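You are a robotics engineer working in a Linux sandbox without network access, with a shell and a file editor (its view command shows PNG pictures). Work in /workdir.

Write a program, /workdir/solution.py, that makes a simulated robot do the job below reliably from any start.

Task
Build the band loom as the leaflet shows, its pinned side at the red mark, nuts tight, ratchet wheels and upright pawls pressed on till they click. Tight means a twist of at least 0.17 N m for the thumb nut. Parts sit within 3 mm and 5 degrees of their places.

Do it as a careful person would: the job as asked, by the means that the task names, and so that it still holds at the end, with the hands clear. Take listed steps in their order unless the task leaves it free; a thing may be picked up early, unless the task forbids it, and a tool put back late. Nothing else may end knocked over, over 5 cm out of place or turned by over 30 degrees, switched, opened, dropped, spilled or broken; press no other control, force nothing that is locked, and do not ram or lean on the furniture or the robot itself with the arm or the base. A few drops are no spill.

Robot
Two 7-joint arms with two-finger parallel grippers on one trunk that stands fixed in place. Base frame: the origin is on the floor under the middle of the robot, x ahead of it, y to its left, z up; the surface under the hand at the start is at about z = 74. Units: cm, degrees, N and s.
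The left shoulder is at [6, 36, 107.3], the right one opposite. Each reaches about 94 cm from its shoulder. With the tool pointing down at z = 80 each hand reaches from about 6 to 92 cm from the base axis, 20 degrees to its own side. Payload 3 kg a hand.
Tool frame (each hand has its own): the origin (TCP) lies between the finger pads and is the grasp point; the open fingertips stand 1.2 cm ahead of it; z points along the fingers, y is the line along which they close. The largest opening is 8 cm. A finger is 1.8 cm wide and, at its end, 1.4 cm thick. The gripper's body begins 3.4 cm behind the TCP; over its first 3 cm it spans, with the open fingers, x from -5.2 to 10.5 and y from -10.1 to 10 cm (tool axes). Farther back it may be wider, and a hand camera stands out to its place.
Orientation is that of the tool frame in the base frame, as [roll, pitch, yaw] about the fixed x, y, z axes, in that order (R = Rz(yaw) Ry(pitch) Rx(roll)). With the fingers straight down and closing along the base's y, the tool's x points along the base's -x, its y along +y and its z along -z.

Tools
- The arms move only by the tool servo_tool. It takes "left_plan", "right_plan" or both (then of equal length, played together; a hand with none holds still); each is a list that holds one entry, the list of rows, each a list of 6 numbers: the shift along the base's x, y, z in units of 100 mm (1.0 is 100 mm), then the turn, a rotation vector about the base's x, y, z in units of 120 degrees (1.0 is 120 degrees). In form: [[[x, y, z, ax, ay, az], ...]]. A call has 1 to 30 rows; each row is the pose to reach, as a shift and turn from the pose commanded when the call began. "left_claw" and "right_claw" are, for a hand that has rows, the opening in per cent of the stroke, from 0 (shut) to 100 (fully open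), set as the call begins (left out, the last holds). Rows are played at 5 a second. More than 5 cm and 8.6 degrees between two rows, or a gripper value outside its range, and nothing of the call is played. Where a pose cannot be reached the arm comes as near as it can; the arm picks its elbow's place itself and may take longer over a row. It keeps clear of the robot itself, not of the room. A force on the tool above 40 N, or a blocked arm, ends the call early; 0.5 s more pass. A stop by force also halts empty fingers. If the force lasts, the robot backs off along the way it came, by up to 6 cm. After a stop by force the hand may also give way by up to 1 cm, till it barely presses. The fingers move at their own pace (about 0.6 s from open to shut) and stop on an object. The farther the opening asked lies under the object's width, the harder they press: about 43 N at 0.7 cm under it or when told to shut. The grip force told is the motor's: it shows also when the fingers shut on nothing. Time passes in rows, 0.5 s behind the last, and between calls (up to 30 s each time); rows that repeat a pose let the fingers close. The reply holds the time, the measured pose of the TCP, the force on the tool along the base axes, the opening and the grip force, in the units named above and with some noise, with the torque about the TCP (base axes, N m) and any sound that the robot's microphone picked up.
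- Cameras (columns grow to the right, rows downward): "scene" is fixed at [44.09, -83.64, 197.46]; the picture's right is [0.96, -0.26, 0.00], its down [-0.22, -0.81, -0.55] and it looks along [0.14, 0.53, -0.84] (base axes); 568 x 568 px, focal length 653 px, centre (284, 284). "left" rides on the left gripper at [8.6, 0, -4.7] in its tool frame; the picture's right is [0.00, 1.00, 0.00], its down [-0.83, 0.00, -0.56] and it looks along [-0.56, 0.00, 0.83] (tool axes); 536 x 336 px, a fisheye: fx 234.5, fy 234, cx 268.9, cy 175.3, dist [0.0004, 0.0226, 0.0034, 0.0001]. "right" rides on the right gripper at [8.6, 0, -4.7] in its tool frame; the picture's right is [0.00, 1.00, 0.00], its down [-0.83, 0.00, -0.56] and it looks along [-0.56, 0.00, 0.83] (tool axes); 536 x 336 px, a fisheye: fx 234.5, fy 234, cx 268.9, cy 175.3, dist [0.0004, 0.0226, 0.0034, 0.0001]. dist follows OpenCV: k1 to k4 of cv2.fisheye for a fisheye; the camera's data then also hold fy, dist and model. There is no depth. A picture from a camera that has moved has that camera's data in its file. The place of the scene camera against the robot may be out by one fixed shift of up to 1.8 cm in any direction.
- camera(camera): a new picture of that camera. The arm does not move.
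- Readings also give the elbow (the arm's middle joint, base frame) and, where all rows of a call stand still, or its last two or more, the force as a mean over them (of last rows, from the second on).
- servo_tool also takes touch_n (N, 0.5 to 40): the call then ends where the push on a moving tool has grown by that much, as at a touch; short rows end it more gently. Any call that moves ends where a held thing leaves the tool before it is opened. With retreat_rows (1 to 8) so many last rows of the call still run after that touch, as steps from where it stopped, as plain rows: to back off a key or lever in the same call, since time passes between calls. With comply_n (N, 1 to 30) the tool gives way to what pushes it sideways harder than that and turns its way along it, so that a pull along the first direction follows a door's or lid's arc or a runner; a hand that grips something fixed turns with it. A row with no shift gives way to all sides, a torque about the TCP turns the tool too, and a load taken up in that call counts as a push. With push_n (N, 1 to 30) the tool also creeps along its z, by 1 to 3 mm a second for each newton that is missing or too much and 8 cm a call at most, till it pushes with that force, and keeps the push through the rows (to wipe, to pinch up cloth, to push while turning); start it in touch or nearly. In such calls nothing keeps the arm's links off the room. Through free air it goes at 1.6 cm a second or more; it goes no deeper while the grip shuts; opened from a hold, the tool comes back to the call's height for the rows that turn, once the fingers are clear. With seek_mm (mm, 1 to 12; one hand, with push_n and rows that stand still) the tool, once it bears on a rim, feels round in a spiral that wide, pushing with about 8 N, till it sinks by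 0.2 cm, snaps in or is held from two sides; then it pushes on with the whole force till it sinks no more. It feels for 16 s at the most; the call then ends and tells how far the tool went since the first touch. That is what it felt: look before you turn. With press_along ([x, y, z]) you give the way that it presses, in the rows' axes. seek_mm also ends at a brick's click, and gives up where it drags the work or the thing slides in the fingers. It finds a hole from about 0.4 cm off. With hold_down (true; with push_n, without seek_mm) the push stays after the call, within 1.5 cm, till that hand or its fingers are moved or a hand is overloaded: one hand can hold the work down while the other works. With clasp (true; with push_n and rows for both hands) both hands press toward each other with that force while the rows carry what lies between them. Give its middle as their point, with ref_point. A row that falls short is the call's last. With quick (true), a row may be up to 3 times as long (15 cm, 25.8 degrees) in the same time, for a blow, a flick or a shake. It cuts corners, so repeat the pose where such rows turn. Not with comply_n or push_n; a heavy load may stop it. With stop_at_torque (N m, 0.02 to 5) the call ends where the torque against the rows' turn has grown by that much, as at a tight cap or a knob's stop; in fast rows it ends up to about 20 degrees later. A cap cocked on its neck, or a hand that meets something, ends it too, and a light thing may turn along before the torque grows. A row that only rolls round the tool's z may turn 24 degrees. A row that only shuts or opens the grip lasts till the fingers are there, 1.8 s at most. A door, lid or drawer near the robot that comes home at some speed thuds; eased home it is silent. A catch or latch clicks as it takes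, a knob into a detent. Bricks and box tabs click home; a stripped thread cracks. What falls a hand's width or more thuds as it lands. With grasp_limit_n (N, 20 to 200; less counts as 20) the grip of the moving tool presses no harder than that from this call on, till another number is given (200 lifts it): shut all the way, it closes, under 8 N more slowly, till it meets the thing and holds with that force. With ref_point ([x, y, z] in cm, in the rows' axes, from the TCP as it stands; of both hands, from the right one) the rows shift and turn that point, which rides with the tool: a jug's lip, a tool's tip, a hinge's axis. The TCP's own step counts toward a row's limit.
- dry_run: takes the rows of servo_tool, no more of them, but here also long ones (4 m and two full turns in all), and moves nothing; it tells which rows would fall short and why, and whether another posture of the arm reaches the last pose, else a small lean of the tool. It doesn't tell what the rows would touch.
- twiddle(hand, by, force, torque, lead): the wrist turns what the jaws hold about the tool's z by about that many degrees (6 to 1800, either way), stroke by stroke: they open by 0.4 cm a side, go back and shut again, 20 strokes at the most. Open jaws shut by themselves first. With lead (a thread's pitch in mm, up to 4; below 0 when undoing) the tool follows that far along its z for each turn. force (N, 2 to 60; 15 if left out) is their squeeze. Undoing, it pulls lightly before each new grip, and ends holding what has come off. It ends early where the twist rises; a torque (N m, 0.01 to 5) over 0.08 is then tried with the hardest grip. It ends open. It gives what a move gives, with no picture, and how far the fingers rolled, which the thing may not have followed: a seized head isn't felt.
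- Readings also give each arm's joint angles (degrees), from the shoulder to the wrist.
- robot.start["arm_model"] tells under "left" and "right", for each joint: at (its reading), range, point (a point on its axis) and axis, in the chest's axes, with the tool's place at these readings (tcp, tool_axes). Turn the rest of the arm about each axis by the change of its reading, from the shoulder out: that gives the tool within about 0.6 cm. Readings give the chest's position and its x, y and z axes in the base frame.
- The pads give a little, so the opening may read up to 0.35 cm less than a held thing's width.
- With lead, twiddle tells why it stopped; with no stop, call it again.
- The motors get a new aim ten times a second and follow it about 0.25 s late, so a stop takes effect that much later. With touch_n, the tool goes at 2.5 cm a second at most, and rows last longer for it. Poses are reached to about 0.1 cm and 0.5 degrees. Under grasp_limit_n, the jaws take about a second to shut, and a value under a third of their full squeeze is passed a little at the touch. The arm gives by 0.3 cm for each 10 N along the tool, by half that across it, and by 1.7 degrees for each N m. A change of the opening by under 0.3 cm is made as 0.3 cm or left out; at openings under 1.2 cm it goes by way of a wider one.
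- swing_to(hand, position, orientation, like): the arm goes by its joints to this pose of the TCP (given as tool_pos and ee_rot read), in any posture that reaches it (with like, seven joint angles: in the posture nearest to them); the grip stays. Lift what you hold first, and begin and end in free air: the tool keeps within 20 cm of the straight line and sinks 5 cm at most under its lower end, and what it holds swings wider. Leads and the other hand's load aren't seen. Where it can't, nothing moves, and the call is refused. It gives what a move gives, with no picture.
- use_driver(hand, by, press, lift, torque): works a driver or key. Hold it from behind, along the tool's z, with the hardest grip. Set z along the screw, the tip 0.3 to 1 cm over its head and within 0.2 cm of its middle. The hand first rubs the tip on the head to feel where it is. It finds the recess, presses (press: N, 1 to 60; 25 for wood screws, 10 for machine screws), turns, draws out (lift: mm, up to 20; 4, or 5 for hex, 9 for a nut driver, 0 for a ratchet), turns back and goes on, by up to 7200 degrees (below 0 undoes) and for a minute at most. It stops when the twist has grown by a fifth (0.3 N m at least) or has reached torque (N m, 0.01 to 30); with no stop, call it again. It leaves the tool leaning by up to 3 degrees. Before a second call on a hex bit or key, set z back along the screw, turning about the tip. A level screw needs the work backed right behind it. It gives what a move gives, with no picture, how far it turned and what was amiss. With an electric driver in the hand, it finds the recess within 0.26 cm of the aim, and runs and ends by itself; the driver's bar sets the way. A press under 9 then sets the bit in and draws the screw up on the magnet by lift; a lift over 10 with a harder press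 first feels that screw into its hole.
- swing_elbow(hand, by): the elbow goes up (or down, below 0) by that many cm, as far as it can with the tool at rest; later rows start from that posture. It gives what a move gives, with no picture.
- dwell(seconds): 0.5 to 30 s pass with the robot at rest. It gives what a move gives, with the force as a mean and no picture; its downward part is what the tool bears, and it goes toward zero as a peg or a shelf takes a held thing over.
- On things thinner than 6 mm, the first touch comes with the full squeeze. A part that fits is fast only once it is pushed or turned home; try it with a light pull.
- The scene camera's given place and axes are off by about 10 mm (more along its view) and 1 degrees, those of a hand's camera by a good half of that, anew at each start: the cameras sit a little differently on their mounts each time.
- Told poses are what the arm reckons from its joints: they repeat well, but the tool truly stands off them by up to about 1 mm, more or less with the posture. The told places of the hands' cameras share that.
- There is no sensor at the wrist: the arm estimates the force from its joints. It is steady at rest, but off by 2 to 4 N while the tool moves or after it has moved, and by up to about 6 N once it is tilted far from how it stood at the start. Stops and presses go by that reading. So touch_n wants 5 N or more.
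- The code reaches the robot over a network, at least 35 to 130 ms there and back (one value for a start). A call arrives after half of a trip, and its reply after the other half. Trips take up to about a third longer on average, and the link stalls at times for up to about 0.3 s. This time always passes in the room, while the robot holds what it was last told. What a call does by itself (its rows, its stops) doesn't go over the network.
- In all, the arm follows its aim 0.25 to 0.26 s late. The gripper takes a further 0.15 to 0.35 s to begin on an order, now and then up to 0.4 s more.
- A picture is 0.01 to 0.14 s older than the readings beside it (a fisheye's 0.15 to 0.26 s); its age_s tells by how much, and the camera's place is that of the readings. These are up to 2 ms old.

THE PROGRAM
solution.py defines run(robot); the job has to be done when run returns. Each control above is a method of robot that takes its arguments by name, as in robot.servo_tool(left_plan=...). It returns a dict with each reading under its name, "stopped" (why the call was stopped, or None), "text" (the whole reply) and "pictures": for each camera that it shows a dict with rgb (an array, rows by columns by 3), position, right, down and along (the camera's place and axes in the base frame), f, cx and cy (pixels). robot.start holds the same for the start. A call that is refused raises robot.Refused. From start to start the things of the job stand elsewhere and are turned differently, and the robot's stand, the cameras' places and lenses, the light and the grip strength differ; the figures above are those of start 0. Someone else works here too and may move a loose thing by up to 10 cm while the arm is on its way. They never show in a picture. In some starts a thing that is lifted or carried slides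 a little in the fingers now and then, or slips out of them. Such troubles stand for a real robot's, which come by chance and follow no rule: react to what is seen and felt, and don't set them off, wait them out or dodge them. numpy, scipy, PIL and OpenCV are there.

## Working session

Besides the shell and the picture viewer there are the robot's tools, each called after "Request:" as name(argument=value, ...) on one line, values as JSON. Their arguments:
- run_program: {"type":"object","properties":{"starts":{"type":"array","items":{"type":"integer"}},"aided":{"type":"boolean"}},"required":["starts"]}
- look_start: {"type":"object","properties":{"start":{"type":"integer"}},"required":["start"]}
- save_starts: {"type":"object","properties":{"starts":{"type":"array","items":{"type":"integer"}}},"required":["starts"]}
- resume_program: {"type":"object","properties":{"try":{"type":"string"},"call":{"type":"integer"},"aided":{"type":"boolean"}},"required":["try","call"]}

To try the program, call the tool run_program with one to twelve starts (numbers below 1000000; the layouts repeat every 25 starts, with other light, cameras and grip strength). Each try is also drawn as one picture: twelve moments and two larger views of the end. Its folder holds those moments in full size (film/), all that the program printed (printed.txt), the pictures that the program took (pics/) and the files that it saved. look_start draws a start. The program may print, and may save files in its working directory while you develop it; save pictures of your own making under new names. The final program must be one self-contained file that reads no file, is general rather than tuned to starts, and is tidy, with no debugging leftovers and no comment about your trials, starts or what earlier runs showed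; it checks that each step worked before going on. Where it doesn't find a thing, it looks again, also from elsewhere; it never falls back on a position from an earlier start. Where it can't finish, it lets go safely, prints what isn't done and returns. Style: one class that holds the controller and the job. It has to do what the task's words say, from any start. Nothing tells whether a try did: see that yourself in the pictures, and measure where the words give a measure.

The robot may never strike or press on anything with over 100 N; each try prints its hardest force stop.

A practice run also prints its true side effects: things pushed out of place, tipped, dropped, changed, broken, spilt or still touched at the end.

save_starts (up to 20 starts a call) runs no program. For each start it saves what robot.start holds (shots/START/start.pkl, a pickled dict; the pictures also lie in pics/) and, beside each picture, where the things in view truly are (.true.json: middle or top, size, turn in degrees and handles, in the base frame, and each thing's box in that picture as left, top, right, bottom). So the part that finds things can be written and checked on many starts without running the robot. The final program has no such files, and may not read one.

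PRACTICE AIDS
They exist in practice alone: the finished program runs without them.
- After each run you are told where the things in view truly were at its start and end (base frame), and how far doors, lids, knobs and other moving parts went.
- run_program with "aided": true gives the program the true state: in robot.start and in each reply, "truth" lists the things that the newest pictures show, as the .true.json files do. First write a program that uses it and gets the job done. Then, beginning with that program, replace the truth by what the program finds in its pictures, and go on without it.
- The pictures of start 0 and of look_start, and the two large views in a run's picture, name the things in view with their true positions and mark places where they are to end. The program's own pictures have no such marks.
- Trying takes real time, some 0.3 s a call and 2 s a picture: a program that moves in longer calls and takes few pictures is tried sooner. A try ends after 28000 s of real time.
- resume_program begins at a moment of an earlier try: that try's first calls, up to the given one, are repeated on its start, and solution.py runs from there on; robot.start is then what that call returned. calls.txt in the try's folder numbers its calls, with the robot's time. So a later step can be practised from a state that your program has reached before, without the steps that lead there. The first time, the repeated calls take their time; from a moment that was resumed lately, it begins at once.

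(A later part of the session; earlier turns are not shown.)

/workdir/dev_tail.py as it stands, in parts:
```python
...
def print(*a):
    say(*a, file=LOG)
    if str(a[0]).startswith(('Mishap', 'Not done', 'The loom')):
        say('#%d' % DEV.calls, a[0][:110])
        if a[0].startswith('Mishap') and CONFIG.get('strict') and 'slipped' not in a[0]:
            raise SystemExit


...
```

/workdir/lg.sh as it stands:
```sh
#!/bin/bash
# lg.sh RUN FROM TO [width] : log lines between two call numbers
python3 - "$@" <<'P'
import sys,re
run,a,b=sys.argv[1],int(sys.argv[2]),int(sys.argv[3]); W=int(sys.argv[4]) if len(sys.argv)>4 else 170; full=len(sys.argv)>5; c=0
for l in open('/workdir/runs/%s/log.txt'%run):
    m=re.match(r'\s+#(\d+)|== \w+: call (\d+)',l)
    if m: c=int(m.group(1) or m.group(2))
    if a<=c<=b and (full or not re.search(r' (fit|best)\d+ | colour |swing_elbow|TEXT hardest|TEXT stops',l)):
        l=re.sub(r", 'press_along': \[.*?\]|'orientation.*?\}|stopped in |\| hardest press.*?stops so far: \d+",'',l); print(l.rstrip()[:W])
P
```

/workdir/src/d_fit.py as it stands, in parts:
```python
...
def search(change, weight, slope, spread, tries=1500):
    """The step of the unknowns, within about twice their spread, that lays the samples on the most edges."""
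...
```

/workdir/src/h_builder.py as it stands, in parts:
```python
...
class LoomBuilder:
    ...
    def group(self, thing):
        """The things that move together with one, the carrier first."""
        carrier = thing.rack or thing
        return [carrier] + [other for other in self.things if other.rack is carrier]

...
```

```bash
cd /workdir && cat src/g_plan.py
```

```text
# ---------------------------------------------------------------- planning grips and paths

# The kinds that are pressed on till they click, and how their seats face.
CLICKING, FACING = ("wheel", "pawl"), turn(x=90)
# A nut slides on till this far over the rail, and is first run down to this height; the pitch of its thread.
THREAD, SNUG_NUT, PITCH = 0.62, 0.1, 0.1
# The leaflet's steps: what is done, to which kind of part, and that part's seat in the loom's frame.
STEPS = ([("set in", "pinned", lying(0, -ROW, 0, SLAB)), ("set in", "plain", lying(0, ROW, 180, SLAB))]
         + [("set in", "board", shift(u, 0, SLAB)) for u in (BOARD_U, -BOARD_U)] + [("set in", "heddle", shift(0, 0, SLAB))]
         + [("set in", "roller", shift(u, 0, ROLLER_W)) for u in (-ROLLER_U, ROLLER_U)]
         + [("set in", "warp", shift(-BEAM_U, 0, BEAM_W)), ("set in", "cloth", shift(BEAM_U, 0, BEAM_W))]
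         + [("set in", "rail", shift(0, v, PANEL_TOP)) for v in (ROW, -ROW)]
         + [(action, "nut", shift(u, v, RAIL_TOP + THREAD)) for u, v in STUDS for action in ("set in", "run down")]
         + [("tighten", "nut", shift(u, v, RAIL_TOP)) for u, v in STUDS + STUDS[::2]]
         + [("press on", "wheel", shift(u, -5.55, BEAM_W) @ FACING) for u in (-BEAM_U, BEAM_U)]
         + [("press on", "pawl", shift(u, -5.5, PIN_W) @ FACING @ turn(z=90)) for u in (-PIN_U, PIN_U)])
# For each kind: its width in the fingers, how far it goes into its seat, and its height when on the table.
WIDTH = {"pinned": 1.5, "plain": 1.5, "board": 0.8, "heddle": 0.6, "roller": 1.4, "warp": 3.8, "cloth": 3.0,
         "rail": 1.5, "nut": 2.4, "wheel": 2.4, "pawl": 1.8}
ENTRY = {"pinned": 1.4, "plain": 1.4, "board": 8.5, "heddle": 8.5, "roller": 0.95, "warp": 1.3, "cloth": 1.3,
         "rail": 2.5, "nut": 0.7, "wheel": 1.4, "pawl": 1.1}
REST = {"pinned": 1.4, "plain": 1.4, "board": 0.0, "heddle": 0.0, "roller": 0.7, "warp": 1.9, "cloth": 1.5,
        "rail": 0.0, "nut": 0.0, "wheel": 0.0, "pawl": 0.0}
# The blocks by which a fallen part can be pinched: middle, half sizes and the axes along which the fingers may close.
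PANEL_BLOCKS = [((0, 0, 4.25), (13.5, 0.75, 4.25), (1,))] + [((u, 0, -0.7), (2, 0.75, 0.7), (0,)) for u in (-8, 8)]
BLOCKS = {"pinned": PANEL_BLOCKS, "plain": PANEL_BLOCKS, "board": [((0, 0, 2.5), (0.4, 4.45, 2.5), (0, 2))],
          "heddle": [((0, 0, 4.15), (0.3, 4.45, 4.15), (0,)), ((0, 0, 11.2), (0.3, 3.85, 2.9), (0, 1))],
          "roller": [((0, 0, 0), (0.7, 3.9, 0.7), (0,))], "warp": [((0, 0, 0), (1.9, 3, 1.9), (0,))],
          "cloth": [((0, 0, 0), (1.5, 3, 1.5), (0,))], "rail": [((0, 0, 0.6), (13.5, 0.75, 0.6), (1, 2))],
          "nut": [((0, 0, 0.6), (1.2, 1.2, 0.6), (1, 2))],
          "pawl": [((0, 0, 0.6), (0.9, 0.9, 0.6), (1, 2)), ((1.38, 0, 0.6), (2.27, 0.6, 0.6), (0,))],
          "wheel": [((0, 0, 1.55), (1.18, 1.18, 0.75), (1,)), ((0, 0, 0.4), (1.2, 2.35, 0.4), (1,))]}
# How much wider than a part the fingers open as a rule, and in a tight spot; their widest opening.
GAPE, TIGHT_GAPE, OPEN = 1.1, 0.7, 8.0
# How far before a part the hand stops to look, and how far from the other hand it turns.
HOVER, STANDOFF = 4.5, 14.0
FOREARM_SHAPE = make_shape([block(5.0, (-6, 13), 5.0, "arm", 1), block((-30, 0), (-6, 13), 4.5, "arm")], plain=(0, 1))


def fingertip_depth(lean):
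    return 1.2 * np.cos(np.radians(lean)) + 0.9 * abs(np.sin(np.radians(lean)))


def usual_grips(kind):
    """The ways to hold a kind that stands upright, each as a cost and the tool's pose in the kind's frame."""
    def over(point, yaws, leans, cost=0.0, floor=None):
        for yaw, lean in product(yaws, leans):
            height = point[2] if floor is None else floor + fingertip_depth(lean)
            yield cost + abs(lean) / 10, pointing_down((point[0], point[1], height), yaw, lean)

    if kind in ("pinned", "plain"):
        options = [over((u, 0, 7.3), (0, 180), (0, 7, 14, -7, -14, -25, -35), u * u / 4) for u in (0, 2, -2, 3.4, -3.4, 6.8, -6.8)]
    elif kind == "board":
        options = [over((0, 0, 4.9), (90, -90), (0, 8, -8)), over((0, -4.2, 4.6), (-90,), (-35, -45)),
                   over((0, -4.2, 4.6), (90,), (33, 40))]
    elif kind == "heddle":
        options = [over((0, 0, 14.3), (90, -90), (0, 8, 16, 24, -12, -24, -36))]
    elif kind in ROLLING:
        options = [over((0, v, max(0.3, 1.45 - REST[kind])), (90, -90), (0, 10, -10, -20, -30), abs(v) / 2) for v in (0, 1.2, -1.2)]
    elif kind == "rail":
        options = [over((u, 0, 0), (0, 180), (0, 8, -10, -20), abs(u) / 8, 0.3) for u in (0, 3, -3, 6.5, -6.5)]
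    elif kind == "nut":
        options = [over((0, 0, 0), (0,), (0, 10, 20, -15, -30), 0, 0.25)]
    elif kind == "wheel":
        options = [over((0, 0, 0), (0,), (0, 10, 18, -15, -25), 0, 0.95)]
        options += [over(short * turn(z=yaw)[:3, 0], (yaw,), (-26, -30, -33, -36, -40), 5 * short ** 2, 1.05)
                    for short, yaw in product((0.3, 0.6, 0.9, 1.15), (0, 11.25))]
    else:
        options = [over((-0.5, 0, 0), (180, 0), (0, 10, 18, -15, -30), 0, 0.3)]
    return [option for group in options for option in group]


def pinches(kind):
    """Ways to hold a kind that lies anyhow, from every side of its blocks: cost, the tool's pose and the width."""
    for middle, half, axes in BLOCKS[kind]:
        for closing, facing, side in product(axes, range(3), (1, -1)):
            if facing == closing:
                continue
            face, span = shift(*middle), half[3 - closing - facing]
            face[:3, 1:3] = np.eye(3)[:, [closing, facing]] * (1, side)
            face[:3, 0] = np.cross(face[:3, 1], face[:3, 2])
            floor = max(0.2 - half[facing], half[facing] - 2.8)
            offsets = np.linspace(0.7 - span, span - 0.7, 3 + 2 * int(span / 4)) if span > 1.3 else (0.0,)
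            for offset, yaw, lean in product(offsets, (0, 180), (0, 14, -14, 27, -27, 42, -42)):
                back = (fingertip_depth(lean) - 0.5) / np.cos(np.radians(lean))
                hold = face @ pointing_down((offset, 0, floor + 0.5), yaw, lean) @ shift(z=-back)
                yield 4 + abs(lean) / 10 + np.linalg.norm(hold[:3, 3] - SHAPES[kind].centre) / 3, hold, 2 * half[closing]


@lru_cache
def grips(kind):
    """All ways to hold a kind."""
    return ([Record(cost=cost, hold=hold, width=WIDTH[kind], gape=GAPE, usual=True) for cost, hold in usual_grips(kind)]
            + [Record(cost=cost, hold=hold, width=width, gape=TIGHT_GAPE, usual=False) for cost, hold, width in pinches(kind)])


@lru_cache
def likenesses(kind):
    """The turns after which a kind is as it was, each with a cost, the cheapest first."""
    rolls = (0, 12, -12, 22, -22, 32, -32, 42, -42) if kind in ROLLING else (0,)
    return [(abs(roll) / 20, turn(z=yaw) @ turn(y=roll)) for roll in rolls for yaw in np.arange(0, 360, PERIOD.get(kind, 360))]


def cloud(things):
    return np.vstack([carry(thing.pose, thing.shape.skin) for thing in things])


def room(shape, pose, points):
    """The distance from a shape to the nearest of some points, up to 3."""
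    local = pose[:3, :3].T @ points.T - (pose[:3, 3] @ pose[:3, :3])[:, None]
    near = ((local > shape.low[:, None] - 3) & (local < shape.high[:, None] + 3)).all(0)
    return depth_in(shape, local[:, near].T).min(initial=3.0)


def forearm_room(hand, tool, points):
    arm = arm_of(hand, tool)
    frame, side = shift(*(SHOULDER[hand] + arm.way * arm.length)), unit(np.cross(arm.forearm, tool[:3, 2]))
    frame[:3, :3] = np.array([arm.forearm, side, np.cross(arm.forearm, side)]).T
    return room(FOREARM_SHAPE, frame, points)


def hand_room(hand, tool, width, points):
    """The distance from a gripper and its forearm to the table and to some points. While the gripper points
    ahead, the arm is high up or before the table's edge."""
    shape = hand_shape(round(width, 1))
    if points_ahead(tool):
        return room(shape, tool, points)
    return min(forearm_room(hand, tool, points), room(shape, tool, points), carry(tool, shape.skin)[:, 2].min() - TABLE)


def hold_cost(hand, part, pose, hold, points, grip, taken=False):
    """The cost of a hold on a part that is at a pose, or inf. The open hand has to come and go along its
    fingers, the shut one along the part's way in: from the front into a level seat, else from above."""
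    tool, seated = pose @ hold, pose is not part.pose and pose[2, 3] > TABLE + 5
    level = seated and abs(pose[2, 2]) < 0.5
    if level and (tool[2, 0] < 0.9 or tool[2, 2] > 0.14):
        return np.inf
    if not level and (tool[2, 2] > -0.55 or not reaches(hand, tool, 0.5 * (pose[2, 3] > TABLE + 0.1))):
        return np.inf
    if seated and part.kind == "nut" and tool[2, 2] > -0.999 and not taken:
        return np.inf
    both, clear = points if taken else np.vstack([points, carry(pose, part.shape.skin)]), 3.0
    empty = [-tool[:3, 2] * min(back, HOVER) + UP * max(back - HOVER, 0) for back in (0, 1, 2.5, 4.5, 6.5, 9)]
    laden = [(pose[:3, 2] if level else UP) * back for back in (1, 2.5, 4, 7)]
    for steps, opening, obstacles in ((empty, min(grip.width + grip.gape, OPEN), both), (laden, grip.width, points)):
        for step in steps:
            clear = min(clear, hand_room(hand, moved(tool, step), opening, obstacles) + 0.15 * step.any())
            if clear < 0.12:
                return np.inf
    if level:
        return 10 * abs(tool[2, 1])
    arm = arm_of(hand, tool)
    missed = sum(side == hand and (np.abs(gap(miss, tool)) < (3,) * 3 + (20,) * 3).all() for side, miss in part.misses)
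    return (max(0.0, arm.length - STRETCH + 3) ** 2 / 4 + max(0.0, 1 - clear) + abs(arm.spin - np.mean(SPIN_RANGE[hand])) / 400
            + (3 - forearm_room(hand, tool, points)) ** 2 + max(0.0, -14 - arm.bend) + 3 * missed ** 2)


def choices_for(kind, hands=HANDS, usual=True):
    """Pairs of a hand and the number of a grip: the usual grips, or all."""
    return [(hand, number) for hand in hands for number, grip in enumerate(grips(kind)) if grip.usual or not usual]


def holds(part, pose, points, choices):
    """For each choice of hand and grip that works on a part at a pose: its cost and the tool's pose in the part's frame."""
    found = {}
    for hand, number in choices:
        grip, best = grips(part.kind)[number], np.inf
        for cost, likeness in likenesses(part.kind):
            if cost < best:
                cost += hold_cost(hand, part, pose, likeness @ grip.hold, points, grip)
                if cost < best:
                    best = cost
                    found[hand, number] = Record(hand=hand, cost=cost + grip.cost / 2, hold=likeness @ grip.hold, width=grip.width)
    return found


def cheapest(taking, leaving, goal):
    """The best carry that is among both sets of holds, or None."""
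    shared = [Record(take=taking[key], leave=leaving[key], goal=goal, cost=taking[key].cost + leaving[key].cost, first=None)
              for key in leaving if key in taking]
    return min(shared, key=lambda plan: plan.cost, default=None)


def by_rest(part, points, taking, wanted, rests):
    """The best carry to one of the first rests where the part can be taken anew in one of the wanted ways, or None."""
    upright = [key for key, take in taking.items() if take.hold[2, 2] < -0.55]
    upright, relays = sorted(upright, key=lambda key: (not grips(part.kind)[key[1]].usual, taking[key].cost))[:60], []
    for rest in rests if upright else ():
        onward = [hold.cost for hold in holds(part, rest, points, wanted).values()]
        plan = onward and cheapest(taking, holds(part, rest, points, upright), rest)
        if plan:
            plan.cost += min(onward) + 10
            relays.append(plan)
        if len(relays) == 4:
            break
    return min(relays, key=lambda plan: plan.cost, default=None)


def meeting(part, pair, points):
    """The pose in the air in which two hands, each leaning in from its own side, can both hold a part; or None."""
    left, right = (pair[hand] for hand in HANDS)
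    down = unit(left[:3, 2] + right[:3, 2])
    across = left[:3, 3] - right[:3, 3] - 20 * (left[:3, 2] - right[:3, 2])
    across = unit(across - (across @ down) * down)
    frame = shift(*(left[:3, 3] + right[:3, 3]) / 2)
    frame[:3, :3] = np.array([np.cross(down, across), across, -down]).T
    for height, yaw in product(range(96, 114, 4), (0, 20, -20)):
        pose = lying(60, 0, yaw, height) @ inverse(frame)
        if room(part.shape, pose, points) > 2.9 and all(
                reaches(hand, pose @ hold, 2, 25) and hand_room(hand, pose @ hold, OPEN, points) > 2.9 for hand, hold in pair.items()):
            return pose
    return None


def by_passing(part, points, taking, leaving, goal):
    """The best carry in which one hand takes the part and the other takes it over in the air, or None."""
    def apart(first, second):
        clear = 1.0
        for mover, still in ((first, second), (second, first)):
            obstacles = carry(still.hold, hand_shape(round(still.width, 1)).skin)
            for back in (0.0, 2.0, 5.0):
                clear = min(clear, room(hand_shape(round(min(mover.width + GAPE, OPEN), 1)), mover.hold @ shift(z=-back), obstacles))
                if clear < 0.25:
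                    return clear
        return clear

    pairs = []
    for first, leave, (cost, likeness) in product(taking.values(), leaving.values(), likenesses(part.kind)):
        if first.hand != leave.hand:
            take = Record(hand=leave.hand, hold=likeness @ leave.hold, width=leave.width)
            between = first.hold[:3, 3] - take.hold[:3, 3] - 8 * (first.hold[:3, 2] - take.hold[:3, 2])
            if between @ between > 8 ** 2:
                pairs.append((first.cost + leave.cost + cost + 40 / np.sqrt(between @ between), first, take, leave))
    best = None
    for cost, first, take, leave in sorted(pairs, key=lambda pair: pair[0]):
        if best and cost > best.cost:
            break
        clear = apart(first, take)
        if clear >= 0.25 and (best is None or cost + 4 * (1 - clear) < best.cost):
            air = meeting(part, {first.hand: first.hold, take.hand: take.hold}, points)
            if air is not None:
                best = Record(take=take, leave=leave, goal=goal, cost=cost + 4 * (1 - clear),
                              first=Record(take=first, leave=first, goal=air))
    return best


def plan_carry(part, goals, things, rests=(), hands=HANDS):
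    """The next carry that brings a part toward the first of some goals that can be had, or None. If no single grip
    serves at both ends, the part is taken anew from a rest on the table, or passed from hand to hand. Rails and boards
    always go to a rest after that, since their place in the fingers is hard to see; the heddle does not stand alone."""
    points, leaving = cloud([thing for thing in things if thing is not part]), {}
    taking = holds(part, part.pose, points, choices_for(part.kind))
    for place in goals:
        found = holds(part, place, points, choices_for(part.kind, hands))
        plan = cheapest(taking, found, place)
        if plan:
            return plan
        if found and not leaving:
            goal, leaving = place, found
    if not leaving:
        return None
    rests, serving = list(rests) * (part.kind != "heddle"), sorted(leaving, key=lambda choice: leaving[choice].cost)[:6]
    plan = by_rest(part, points, taking, serving, rests)
    if plan:
        return plan
    taking = holds(part, part.pose, points, choices_for(part.kind, usual=False))
    plan = by_rest(part, points, taking, serving, rests)
    if not plan and part.kind not in ("rail", "board"):
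        plan = by_passing(part, points, taking, leaving, goal)
    for rest in islice((rest for rest in rests if holds(part, rest, points, serving)), 0, 12, 3):
        plan = plan or by_passing(part, points, taking, holds(part, rest, points, choices_for(part.kind, usual=False)), rest)
    plan = plan or cheapest(taking, holds(part, goal, points, [choice for choice in taking if choice[0] in hands]), goal)
    if plan:
        plan.cost += 20
    return plan


def plan_rest(hand, part, hold, width, things, places):
    """Where to leave a held part: standing at one of some places where it can be taken anew, or else lying on the
    lowest side that the hold allows, or else as it hangs from fingers that point down."""
    shape, points, grip = part.shape, cloud([thing for thing in things if thing is not part]), Record(width=width, gape=TIGHT_GAPE)
    for place, (_, likeness) in product(places, likenesses(part.kind)):
        if (hold_cost(hand, part, place @ likeness, hold, points, grip, True) < 2.5
                and any(anew.cost < 2.5 for anew in holds(part, place, points, choices_for(part.kind)).values())):
            return place @ likeness
    sides = [turn(*quarter) for quarter in Rotation.create_group("O").as_rotvec(degrees=True)]
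    sides.sort(key=lambda side: np.ptp(carry(side, shape.skin)[:, 2]) - side[2, 2] / 10)
    for side in [side for side in sides if (side @ hold)[2, 2] < -0.65] + [pointing_down((0, 0, 0)) @ inverse(hold)]:
        lowest = min(carry(side, shape.skin)[:, 2].min(), (side @ hold)[2, 3] - 1.7)
        for place, yaw in product(places[::5], range(0, 360, 45)):
            pose = turn(z=yaw) @ side
            pose = moved(pose, np.append((place[:3, 3] - carry(pose, shape.centre))[:2], TABLE - lowest))
            if room(shape, pose, points) > 2.9 and hold_cost(hand, part, pose, hold, points, grip, True) < 2.5:
                return pose
    raise RuntimeError("there is no place to leave the %s" % part.kind)


def plan_drag(part, things, table):
    """A hand, the pose in which its shut fingers bear on a part's top, and the way to draw the part clear; or None."""
    points, own = cloud([thing for thing in things if thing is not part]), carry(part.pose, inner_points(part.shape)[0])
    others, top = cKDTree(points), own[own[:, 2] > own[:, 2].max() - 0.2]

    def freedom(way):
        on_table = min(cv2.pointPolygonTest(table.outline, tuple(point[:2] + way[:2]), True) for point in own[::7]) > 1
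        blocked = min(others.query(own + share * way)[0].min() for share in (0.25, 0.5, 0.75)) < 0.9 * min(0.6, others.query(own)[0].min())
        return (on_table and not blocked) * np.minimum(others.query(own + way)[0], 9).mean()

    ways = sorted((5 * turn(z=angle)[:3, 0] for angle in range(0, 360, 30)), key=freedom, reverse=True)
    spots = top[np.argsort(np.linalg.norm(top - top.mean(0), axis=1))[::max(1, len(top) // 5)]]
    for way, spot, lean, hand, yaw in product(ways[:3], spots, (0, -20, 20, -35), HANDS, range(0, 360, 30)):
        tool = pointing_down(spot + UP * (0.2 + fingertip_depth(lean)), yaw, lean)
        if freedom(way) and all(reaches(hand, pose, 1) and hand_room(hand, pose, 0.0, points) > 0.3
                                for pose in (moved(tool, step) for step in (0 * way, way / 2, way, 3 * UP))):
            return hand, tool, way
    return None


def plan_backing(rail, goal, things):
    """For each hand that can hold the rail right behind a goal, its hold."""
    points, found = cloud([thing for thing in things if thing is not rail]), {}
    u = np.copysign(6.5, (inverse(rail.pose) @ goal)[0, 3])
    for hand in HANDS:
        tries = [pointing_down((u, 0, 1.55), yaw, lean) for yaw in (0, 180) for lean in (0, 8, -8)]
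        costs = [hold_cost(hand, rail, rail.pose, hold, points, grips("rail")[0]) + 50 * (1 + hold[2, 2]) for hold in tries]
        if min(costs) < np.inf:
            found[hand] = Record(hand=hand, hold=tries[np.argmin(costs)], width=WIDTH["rail"])
    return found


def over_nut(hand, nut, roll):
    """The tool's pose for turning a nut, with the fingertips clear of the rail."""
    return pointing_down((*nut.pose[:2, 3], TABLE + RAIL_TOP + 1.65), bearing(hand, nut.pose[:2, 3]) + roll)


def free_places(part, things, table, near, clear=2.2):
    """Poses in which a part can rest on the table, well clear of the things, the nearest to a point first."""
    others = cKDTree(np.vstack([cloud([thing for thing in things if thing is not part])[:, :2], table.clutter]))
    spots = level_grid((45, 86, -75, 75), TABLE + REST[part.kind], 3.0).reshape(-1, 3)
    for x, y, z in sorted(spots, key=lambda spot: np.linalg.norm(spot[:2] - near)):
        for yaw in np.arange(0, PERIOD.get(part.kind, 360), 45 if part.kind == "board" else 90):
            pose = lying(x, y, yaw, z)
            corners = carry(pose, [(a[0], b[1], 0) for a in (part.shape.low, part.shape.high) for b in (part.shape.low, part.shape.high)])
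            if (min(cv2.pointPolygonTest(table.outline, tuple(corner[:2]), True) for corner in corners) > 2.0
                    and others.query(carry(pose, part.shape.skin)[:, :2], distance_upper_bound=6)[0].min() > clear):
                yield pose


def clear_above(hand, tool, width, things):
    """A pose drawn within reach and raised till the hand is clear of the things."""
    points, tool = cloud(things), within_reach(hand, tool)
    while tool[2, 3] < 105 and hand_room(hand, tool, width, points) < 1.5:
        tool = within_reach(hand, moved(tool, UP))
    return tool


def route(hand, start, goal, width, things, load=None):
    """Poses that lead a hand and its load from start to goal, over the things at the lowest safe level.
    The last stretch down is slow."""
    points = cloud([thing for thing in things if thing is not load])
    held = load and inverse(start) @ load.pose

    def safe(tool):
        return hand_room(hand, tool, width, points) > 1.3 and (
            load is None or room(load.shape, tool @ held, points) > min(1.6 + load.shape.high.max() / 10, 2.9)
            and carry(tool @ held, load.shape.skin)[:, 2].min() > TABLE + 1)

    for level in np.arange(min(start[2, 3], goal[2, 3], 110), 112, 2.0):
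        first, last = (within_reach(hand, moved(pose, UP * max(0.0, level - pose[2, 3]))) for pose in (start, goal))
        if all(safe(within_reach(hand, tool)) for tool in [first] + stretch_of(hand, first, last, 1.5, 6.0)):
            break
    pace, near = 3.5 if load else 4.5, within_reach(hand, moved(goal, UP * np.clip(last[2, 3] - goal[2, 3], 0, 4)))
    path = stretch_of(hand, start, first, pace) + [first] if first[2, 3] > start[2, 3] + 0.1 else []
    path += [within_reach(hand, tool) for tool in stretch_of(hand, first, last, pace)] + [last]
    descent = stretch_of(hand, last, near, 2.5) + stretch_of(hand, near, goal, 1.0)
    if min(hand_room(hand, tool, width, points) for tool in descent) < -0.2:
        raise RuntimeError("the %s hand has no room where it is to go" % hand)
    return path + descent


def footprint_room(base, pose, points):
    return room(base.shape, pose, points * (1, 1, 0) + (0, 0, TABLE + 1))


def slide_of(start, end):
    """Poses in which the base slides over the table from start to end."""
    step = gap(start, end)
    count = int(max(1, np.ceil(np.linalg.norm(step[:3]) + abs(step[5]) / 4)))
    return [moved(start, step * share) for share in np.arange(count + 1) / count]


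def plan_site(base, things, table):
    """The path of the base to the table's edge, between the racks. It turns its red mark to the front on the
    way, at a place where its feet stay on the table."""
    racks, y = cloud([thing for thing in things if thing.kind in RACKED]), base.pose[1, 3]
    edge = max(min(x for x in np.arange(40, 70, 0.25) if cv2.pointPolygonTest(table.outline, (x, y + side), False) >= 0)
               for side in (-16, 16))
    askew = np.radians(min(abs(wrap(heading(base.pose) + 90)), 68))
    pivot = edge + 7.3 * np.cos(askew) + 16 * np.sin(askew)
    paths = []
    for aside in sorted(np.arange(-6.0, 6.5), key=lambda aside: abs(y + aside)):
        marks = [base.pose, lying(pivot, y + aside, heading(base.pose)), lying(pivot, y + aside, -90), lying(edge + 7.3, y + aside, -90)]
        paths.append([base.pose] + [pose for start, end in zip(marks, marks[1:]) for pose in slide_of(start, end)[1:]])
    return max(paths, key=lambda path: min(2.0, *(footprint_room(base, pose, racks) for pose in path[::-2])))


def plan_slide(path, things):
    """The longest first part of a path along which two hands can lead the base by its studs, and their holds."""
    points, found = cloud(things), {hand: [] for hand in HANDS}
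    marks = sorted({*range(0, len(path), 3), len(path) - 1})
    for hand, (u, v), lean, yaw in product(HANDS, STUDS, (0, 15, 30), range(0, 360, 30)):
        hold, tools = pointing_down((u, v, STUD_TOP - 2.0), yaw, lean), []
        for tool in (path[mark] @ hold for mark in marks):
            if not reaches(hand, tool, 1.0) or hand_room(hand, tool, 2.5, points) < 1 or tools and abs(arm_of(hand, tool).spin - arm_of(hand, tools[-1]).spin) > 90:
                break
            tools.append(tool)
        if tools:
            cost = lean + max(arm.length + abs(arm.spin) / 20 for arm in (arm_of(hand, tool) for tool in tools))
            found[hand].append(Record(cost=cost, u=u, hold=hold, y=np.array([tool[1, 3] for tool in tools])))
    options = [(0, 0.0, None)]
    for left, right in product(found["left"], found["right"]):
        count = min(len(left.y), len(right.y))
        count = int(np.cumprod(left.y[:count] > right.y[:count] - 3).sum())
        if left.u != right.u and count > 1:
            options.append((marks[count - 1] + 1, -left.cost - right.cost, {"left": left.hold, "right": right.hold}))
    length, _, pair = max(options, key=lambda option: option[:2])
    return path[:length], pair
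```

```bash
cd /workdir && cat > sl2.py <<'E'
import glob,re,numpy as np
for f in sorted(glob.glob('runs/0[3-5]*/log.txt')):
    L=open(f).read().split('\n')
    for i,l in enumerate(L):
        m=re.match(r'\s+LOST (\w+) at (\[.*?\]) from (\[.*?\])',l)
        if m:
            k,a,o=m.group(1),np.array(eval(m.group(2))),np.array(eval(m.group(3)))
            end=None
            for l2 in L[i:i+120]:
                m2=re.match(r'\s+#\d+ fallen %s share ([\d.]+) from .* to (\[.*?\]) rpy (\[.*?\])'%k,l2)
                if m2 and float(m2.group(1))>0.55: end=(np.array(eval(m2.group(2))),eval(m2.group(3))); break
            print(f[5:17].ljust(13),k.ljust(7),'from',o[:2].round(0),'moved',(a-o).round(0), 'end',None if end is None else ((end[0]-o)[:2].round(0),np.round(end[1][:2])))
E
python3 sl2.py | sed 's/array//g' | sort -k2,2 | cut -c1-130
```

```text
030_start38/  board   from [78. -6.] moved [-8. -7. 12.] end None
030_start39/  board   from [78. -6.] moved [0. 0. 2.] end None
032_start39/  board   from [77.  9.] moved [0. 0. 3.] end (([0., 0.]), ([0., 0.]))
032_start39/  board   from [84. 36.] moved [ -5. -38.  17.] end (([ -7., -27.]), ([0., 0.]))
038_start106  board   from [78. -6.] moved [ 0.  0. 12.] end (([ 0., -0.]), ([ 0., -0.]))
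038_start107  board   from [73. 34.] moved [ 0.  0. 13.] end (([-3., -0.]), ([16.,  0.]))
038_start119  board   from [77. 38.] moved [  1. -44.  13.] end (([  1., -47.]), ([-90.,  -0.]))
038_start120  board   from [74. 50.] moved [  4. -44.   2.] end (([  4., -44.]), ([0., 0.]))
040_start215  board   from [78. -6.] moved [-0. -0.  2.] end (([ 0., -0.]), ([0., 0.]))
040_start223  board   from [83. 47.] moved [ 0. -0. 13.] end (([-2., -0.]), ([16., -0.]))
042_start305  board   from [72. -1.] moved [ 2. -2.  6.] end (([ 6., -1.]), ([ 45., -90.]))
042_start305  board   from [78. -6.] moved [-10.   6.  14.] end (([-7.,  6.]), ([0., 0.]))
042_start307  board   from [73. 33.] moved [  3. -25.  19.] end (([ -2., -24.]), ([ 13., -89.]))
042_start316  board   from [76. 37.] moved [  2. -38.  21.] end (([  9., -28.]), ([95., 90.]))
050_start406  board   from [79. 34.] moved [ -1. -40.   8.] end (([ -1., -36.]), ([-0.,  0.]))
050_start417  board   from [69. 38.] moved [ 0.  0. 14.] end (([ 0., -6.]), ([ 1., 86.]))
032_start40/  heddle  from [68. 29.] moved [ 0.  0. 11.] end (([-0.,  0.]), ([-167.,   90.]))
050_start413  heddle  from [80. 25.] moved [0. 0. 8.] end (([-0.,  0.]), ([-0., -3.]))
030_start40/  nut     from [ 64. -63.] moved [ 0. 11. 16.] end None
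038_start118  nut     from [ 81. -27.] moved [0. 0. 2.] end (([-0., -0.]), ([-0.,  0.]))
038_start120  nut     from [72. -3.] moved [ 0. -0. 17.] end (([-0.,  0.]), ([-0.,  0.]))
040_start208  nut     from [ 61. -38.] moved [ 0.  0. 15.] end (([ 2., -2.]), ([180.,   0.]))
040_start209  nut     from [ 64. -21.] moved [14. 36. 14.] end (([15., 37.]), ([0., 0.]))
040_start223  nut     from [ 76. -43.] moved [0. 0. 2.] end (([-0., -0.]), ([ 0., -0.]))
042_start316  nut     from [ 60. -30.] moved [0. 0. 2.] end (([-0., -0.]), ([-0.,  0.]))
050_start413  nut     from [ 56. -31.] moved [-0.  0. 12.] end (([-1., 17.]), ([15., 36.]))
032_start37/  pawl    from [62. 32.] moved [-0.  0.  3.] end (([-0., -0.]), ([-0.,  0.]))
040_start210  pawl    from [64. 36.] moved [ 4. -3. 17.] end (([ 3., -3.]), ([-0., -0.]))
040_start214  pawl    from [59. 33.] moved [ 18. -14.  32.] end (([ 26., -16.]), ([-1., 20.]))
042_start314  pawl    from [56. 27.] moved [11.  3. 23.] end (([14.,  2.]), ([ 0., -0.]))
047_start314  pawl    from [70. 29.] moved [  4. -22.   8.] end None
050_start419  plain   from [70. 18.] moved [ 0.  0. 12.] end (([0., 0.]), ([ 0., -0.]))
030_start37/  rail    from [ 56. -15.] moved [ 1.  4. 18.] end None
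032_start26/  rail    from [65. -3.] moved [ 7. 72.  4.] end (([ 7., 72.]), ([-0.,  0.]))
032_start29/  rail    from [72. 60.] moved [0. 0. 2.] end (([-0., -0.]), ([-0., -0.]))
032_start37/  rail    from [72. 54.] moved [0. 0. 8.] end (([-1., -0.]), ([ 0., -0.]))
032_start38/  rail    from [ 57. -12.] moved [ 0.  0. 14.] end (([0., 0.]), ([-0.,  0.]))
038_start100  rail    from [75. 54.] moved [-0.  0.  2.] end (([0., 0.]), ([ 0., -0.]))
038_start118  rail    from [57.  6.] moved [ 0.  0. 16.] end (([-0.,  0.]), ([ 0., -0.]))
038_start119  rail    from [ 54. -11.] moved [21. 65. 11.] end (([21., 65.]), ([ 0., -0.]))
038_start119  rail    from [75. 54.] moved [0. 0. 2.] end (([0., 0.]), ([ 0., -0.]))
038_start120  rail    from [72. 69.] moved [0. 0. 2.] end (([ 0., -0.]), ([-0., -0.]))
040_start204  rail    from [72. 60.] moved [-0. -0. 12.] end (([1., 0.]), ([ 0., -0.]))
040_start208  rail    from [55. -1.] moved [20. 60. 20.] end (([18., 56.]), ([-0.,  0.]))
040_start214  rail    from [61. -5.] moved [ 0.  0. 13.] end (([-2.,  0.]), ([-0., -0.]))
042_start307  rail    from [ 64. -11.] moved [-0.  0. 12.] end (([-0.,  0.]), ([-0., -0.]))
042_start311  rail    from [60. -3.] moved [0. 0. 2.] end (([ 0., -0.]), ([ 0., -0.]))
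050_start413  rail    from [67. -9.] moved [-0. -0.  3.] end (([ 0., -0.]), ([ 0., -0.]))
038_start101  roller  from [ 67. -41.] moved [11. 35.  8.] end (([11., 36.]), ([0., 0.]))
050_start423  warp    from [84.  9.] moved [0. 0. 1.] end (([1., 0.]), ([0., 0.]))
032_start39/  wheel   from [ 88. -36.] moved [0. 0. 2.] end (([-0., -0.]), ([-0.,  0.]))
038_start100  wheel   from [ 88. -45.] moved [-0.  0.  2.] end (([-0., -0.]), ([-0.,  0.]))
038_start101  wheel   from [72. -6.] moved [  5. -10.  31.] end (([-2.,  2.]), ([0., 0.]))
038_start107  wheel   from [ 91. -48.] moved [-12.  28.   8.] end (([-10.,  26.]), ([0., 0.]))
038_start120  wheel   from [ 91. -27.] moved [-8. 15.  8.] end (([ 3., 18.]), ([-130.,   17.]))
038_start120  wheel   from [ 93. -31.] moved [-2.  5.  8.] end (([-1.,  5.]), ([-0.,  0.]))
040_start202  wheel   from [ 88. -34.] moved [-21.  27.  25.] end (([-9., 27.]), ([ 0., -0.]))
040_start208  wheel   from [75. -3.] moved [  1. -12.  30.] end (([ -8., -16.]), ([30., -0.]))
040_start208  wheel   from [75. -3.] moved [-6. -6. 26.] end (([-0., -6.]), ([0., 0.]))
040_start214  wheel   from [ 89. -26.] moved [-13.  12.  31.] end (([-22.,  14.]), ([178., -10.]))
050_start406  wheel   from [ 82. -48.] moved [-12.  36.  26.] end (([-9., 33.]), ([180.,  -0.]))
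```

View /workdir/runs/050_start413/film.png

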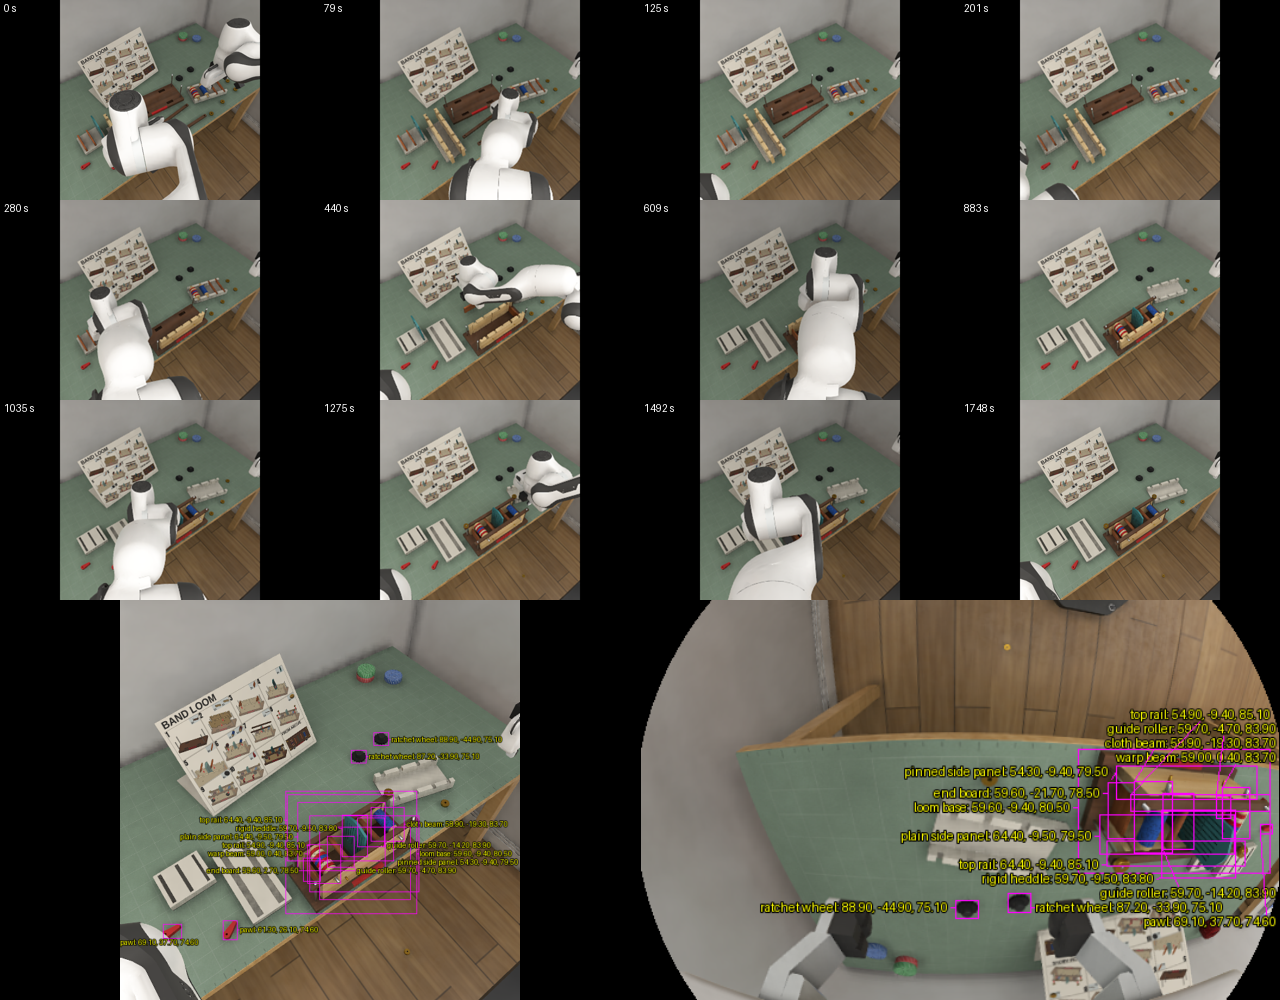

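```bash
cd /workdir && ./lg.sh 050_start404 297 325 170; echo ----; ./lg.sh 050_start404 205 262 150 full | grep "fit.* base"; ./lg.sh 050_start404 297 325 150 full | grep "fit.* base"; echo ---; python3 - <<'E'
import glob,re,collections
C=collections.defaultdict(list)
for f in sorted(glob.glob('runs/04[0-2]*/log.txt')+glob.glob('runs/038*/log.txt')+glob.glob('runs/050*/log.txt')):
    T=open(f).read()
    for seg in T.split('== ')[1:]:
        m=re.search(r'step (set in|press on) (\w+)',seg)
        if m and 'seated' in seg or m and 'did not go home' in seg:
            C[m.group(2)].append((seg.count('went since the first touch'),f[5:17]))
for k,v in C.items():
    print(k,dict(sorted(collections.Counter(n for n,_ in v).items())),[x for x in v if x[0]>=2][:8])
E
```

```text
   found base moved [-0.1, -0.1, -0.0, -0.0, -0.1, -0.1]
== 04: call 297 t=637 cpu=61
   step set in heddle
   pick heddle right at [67.2, -6.0, 84.9] z[-0.23, -0.0, -0.97] w7.7 cost 6.0 -> [59.9, -11.0, 76.0]
   #305 lined up in 1: miss [0.04, -0.01, 0.04, -0.09, -0.36, 0.02] aim [0.0, 0.0, 0.0]
   #307 closed True w7.56 grip 41 off [-0.01, -0.01, -0.01] q[37, 47, -17, 80, 19, 67, 14]
   #311 held heddle [-0.09, 0.03, 0.01, -0.01, -0.1, 0.05] share 0.96
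   #315 lined up in 4: miss [0.03, -0.01, 0.0, 0.09, 0.22, -0.13] aim [-0.0, -0.05, 0.01]
   seated heddle off [0.06, -0.0, 0.0, 0.09, -0.19, 0.08]
   #321 sits heddle True
== 05: call 321 t=681 cpu=63
   step set in roller
   pick roller right at [69.0, -49.5, 77.7] z[-0.0, 0.0, -1.0] w1.4 cost 0.5 -> [59.8, -6.1, 84.0]
----
   #209 fit28 base share 0.91 n840 step [-0.06, -0.01, -0.02, -0.01, -0.0, -0.06]
   #218 fit29 base share 0.91 n867 step [-0.01, 0.02, 0.03, -0.0, -0.0, 0.03]
   #227 fit30 base share 0.92 n974 step [0.01, -0.02, -0.01, 0.01, 0.0, 0.01]
   #236 fit31 base share 0.90 n849 step [-0.0, 0.01, 0.02, -0.0, -0.01, 0.01]
   #245 fit32 base share 0.92 n974 step [0.02, -0.02, -0.01, 0.0, 0.0, -0.05]
   #254 fit33 base share 0.77 n819 step [0.0, 0.05, 0.01, 0.0, 0.0, 0.02]
   #311 fit36 base share 0.90 n382 step [-0.13, -0.02, 0.01, 0.01, 0.01, 0.09]
   #321 fit37 base share 0.93 n625 step [0.0, -0.02, 0.01, 0.0, -0.0, 0.01]
---
pinned {0: 47} []
plain {0: 47} []
board {0: 92, 1: 1} []
heddle {0: 39, 1: 1, 2: 4, 3: 3, 6: 1} [(3, '038_start116'), (3, '040_start202'), (2, '040_start209'), (2, '040_start213'), (3, '040_start215'), (2, '042_start300'), (6, '050_start404'), (2, '050_start413')]
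roller {0: 91, 1: 1} []
warp {0: 45, 2: 1} [(2, '038_start119')]
cloth {0: 45, 1: 1} []
rail {0: 37, 1: 52, 2: 3} [(2, '038_start105'), (2, '040_start202'), (2, '040_start212')]
nut {0: 14, 1: 168} []
wheel {0: 13, 1: 72, 2: 1} [(2, '038_start121')]
pawl {0: 83, 1: 2} []
```

```bash
cd /workdir && ./lg.sh 050_start406 1165 1294 170 | cut -c1-170; cat src/f_arms.py
```

```text
   #1173 lined up in 1: miss [-0.0, -0.02, -0.06, -0.09, -0.19, 0.3] aim [0.0, 0.0, 0.0]
   #1175 closed True w1.71 grip 29 off [-0.01, 0.09, 0.01] q[20, 66, 17, 61, -19, 54, -142]
   #1180 swing_to {'hand': 'left', 'position': [74.0, 14.0, 104.0],  stop=- l p[74.0, 14.03, 104.01] F[-0.9, -0.2, -3.1] w1.68
   #1187 lined up in 2: miss [-0.06, 0.03, -0.02, 0.26, -0.05, -0.16] aim [-0.26, -0.05, -0.05]
   #1189 closed True w1.42 grip 30 off [0.03, 0.05, -0.01] q[10, 26, 3, 115, -3, 38, -72]
   #1191 held pawl [0.21, -0.05, -0.04, -0.29, -3.66, 9.77] SLID share 0.90
   #1195 lined up in 4: miss [0.02, 0.05, 0.03, -0.1, -0.1, 0.15] aim [0.04, -0.02, 0.03]
   #1196 servo_tool {'touch_n': 7} stop=row 5 (left hand): the force on the tool changed by as much l p[51.75, -21.45, 79.74] F[-0.7, 0.6, -4.0] w1.68
   #1197 servo_tool {'seek_mm': 3, 'push_n': 12} stop=row 3 (left hand): it sank and bears again, or is held from l p[52.85, -21.47, 79.52] F[-0.5, -0.4, -3.7] w1.59
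   #1197 TEXT the left tool went since the first touch: [1.11, 0.0, -0.22] | row 3 (left hand): it sank and bears again, or is held from two sides; the commanded pose is 
   #1203 held pawl [0.05, -0.15, -0.24, 0.23, 9.5, 11.16] SLID share 0.96
Mishap: the pawl has not clicked.
== rec1203: call 1203 t=2520 cpu=206
   #1210 swing_to {'hand': 'left', 'position': [72.0, 30.0, 105.0],  stop=- l p[72.01, 30.01, 104.96] F[0.8, -2.4, -2.2] w1.59
   #1214 held pawl [0.03, -0.04, -0.01, 0.1, -0.27, 0.98] SLID share 0.97
   #1216 servo_tool {'touch_n': 6} stop=row 7 (left hand): the force on the tool changed by as much l p[73.03, -5.65, 75.32] F[-0.2, -1.7, -1.1] w1.59
   FIND PART pawl [73.86, -5.58, 75.29] rpy [-177.9, -5.7, -21.0]
   #1244 fallen pawl share 0.99 from [73.63, -5.66, 74.3] rpy [-15.1, 3.2, -21.9] to [73.85, -5.61, 74.07] rpy [-0.0, -0.0, -22.2]
   FIND AGAIN base
   found base moved [0.3, -0.0, 0.0, 0.0, 0.1, 0.1]
== 28: call 1248 t=2635 cpu=217
   step press on pawl
   pick pawl left at [73.4, -5.4, 75.6] z[0.0, -0.0, -1.0] w1.8 cost 2.6 -> [54.6, -21.3, 80.5]
   #1255 lined up in 1: miss [0.06, -0.03, -0.0, -0.29, 0.1, -0.32] aim [0.0, 0.0, 0.0]
   #1257 closed True w1.71 grip 29 off [0.0, -0.0, -0.02] q[23, 76, 18, 43, -20, 62, -164]
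   #1262 swing_to {'hand': 'left', 'position': [74.0, 14.0, 104.0],  stop=- l p[74.01, 13.99, 104.02] F[0.2, -0.3, -4.4] w1.71
   #1269 lined up in 2: miss [-0.05, -0.01, -0.0, 0.01, 0.21, 0.04] aim [-0.43, 0.02, -0.03]
   #1271 closed True w1.42 grip 29 off [0.0, 0.02, 0.0] q[30, 27, -17, 114, 12, 38, -82]
   #1273 held pawl [0.01, 0.03, -0.05, 0.01, -0.03, -0.38] share 0.94
   #1276 lined up in 3: miss [-0.04, 0.03, -0.03, -0.03, 0.0, -0.03] aim [0.05, -0.03, 0.06]
   #1277 servo_tool {'touch_n': 7} stop=row 8 (left hand): the force on the tool changed by as much l p[52.92, -21.36, 79.95] F[-0.2, 0.7, -4.5] w1.71
   #1278 TEXT heard: snap
   seated pawl off [-0.01, -0.07, -0.13, -0.07, 0.11, 0.05]
   #1286 sits pawl True
   #1293 swing_to {'hand': 'left', 'position': [72.0, 30.0, 105.0],  stop=- l p[72.0, 30.01, 104.96] F[1.8, -0.4, -2.2] w2.90
The loom is built.
== end: call 1294 t=2730 cpu=219

# ---------------------------------------------------------------- arms

SHOULDER = {"left": np.array([6.0, 36.0, 107.3]), "right": np.array([6.0, -36.0, 107.3])}
SPIN_RANGE = {"left": (-209.0, 119.0), "right": (-119.0, 209.0)}
UPPER_ARM, FOREARM, STRETCH = 32.66, 39.27, 71.6


def arm_of(hand, tool):
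    """The arm that holds a tool pose with its elbow up: the way from the shoulder to the wrist and its length, the
    forearm's axis, how far the wrist bends down, and how far the last joint is turned from where the camera faces the forearm."""
    along = tool[:3, 2]
    flange = forearm = tool[:3, 3] - 20.7 * along - SHOULDER[hand]
    for _ in range(2):
        out = unit(forearm - (forearm @ along) * along)
        centre = flange - 8.8 * out
        length = np.sqrt(centre @ centre)
        way = centre / length
        slope = np.arccos(min(1.0, (FOREARM ** 2 + length ** 2 - UPPER_ARM ** 2) / (2 * FOREARM * length)))
        dip = min(slope + np.radians(12), 0.65 * np.arccos(way @ along))
        forearm = way * np.cos(dip) - unit(UP - way[2] * way) * np.sin(dip)
    middle = sum(SPIN_RANGE[hand]) / 2
    return Record(way=way, length=length, forearm=forearm, bend=np.degrees(np.arccos(way @ along) - slope),
                  spin=middle + wrap(np.degrees(np.arctan2(-out @ tool[:3, 1], -out @ tool[:3, 0])) - middle))


def bearing(hand, point):
    """The heading from the shoulder to a point."""
    return np.degrees(np.arctan2(point[1] - SHOULDER[hand][1], point[0] - SHOULDER[hand][0]))


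def nearer_hand(point):
    return "left" if point[1] > 0 else "right"


def points_ahead(tool):
    return tool[0, 2] > 0.88


def reaches(hand, tool, spare=0.0, spare_spin=8.0):
    arm, (low, high) = arm_of(hand, tool), SPIN_RANGE[hand]
    return arm.length < STRETCH - spare and low + spare_spin < arm.spin < high - spare_spin


def within_reach(hand, tool):
    """The pose drawn in toward the shoulder as far as the arm's length demands."""
    for _ in range(3):
        arm = arm_of(hand, tool)
        if arm.length > STRETCH - 0.3:
            tool = moved(tool, -unit(arm.way * (1, 1, 0)) * (arm.length - STRETCH + 0.3))
    return tool


def stretch_of(hand, start, end, pace=4.5, twist=7.5):
    """Poses from start to end in even steps. A long turn goes the way round that the last joint allows."""
    def rolled(roll, count):
        step = gap(start, end @ turn(z=-roll))
        return [moved(start, step * share) @ turn(z=roll * share) for share in np.arange(1, count + 1) / count]

    def strain(roll):
        spins = [arm_of(hand, tool).spin for tool in [start] + rolled(roll, 12)]
        return np.abs(np.diff(spins)).max()

    roll = 0.0
    if not points_ahead(start) and not points_ahead(end) and np.linalg.norm(gap(start, end)[3:]) > 20:
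        quaternion = Rotation.from_matrix(start[:3, :3].T @ end[:3, :3]).as_quat()
        short = wrap(2 * np.degrees(np.arctan2(quaternion[2], quaternion[3])))
        roll = min((short, short - np.copysign(360, short)), key=lambda roll: max(strain(roll), 100))
    step = gap(start, end @ turn(z=-roll))
    return rolled(roll, int(max(1, np.ceil(np.linalg.norm(step[:3]) / pace), np.ceil(np.hypot(np.linalg.norm(step[3:]), roll) / twist))))
```

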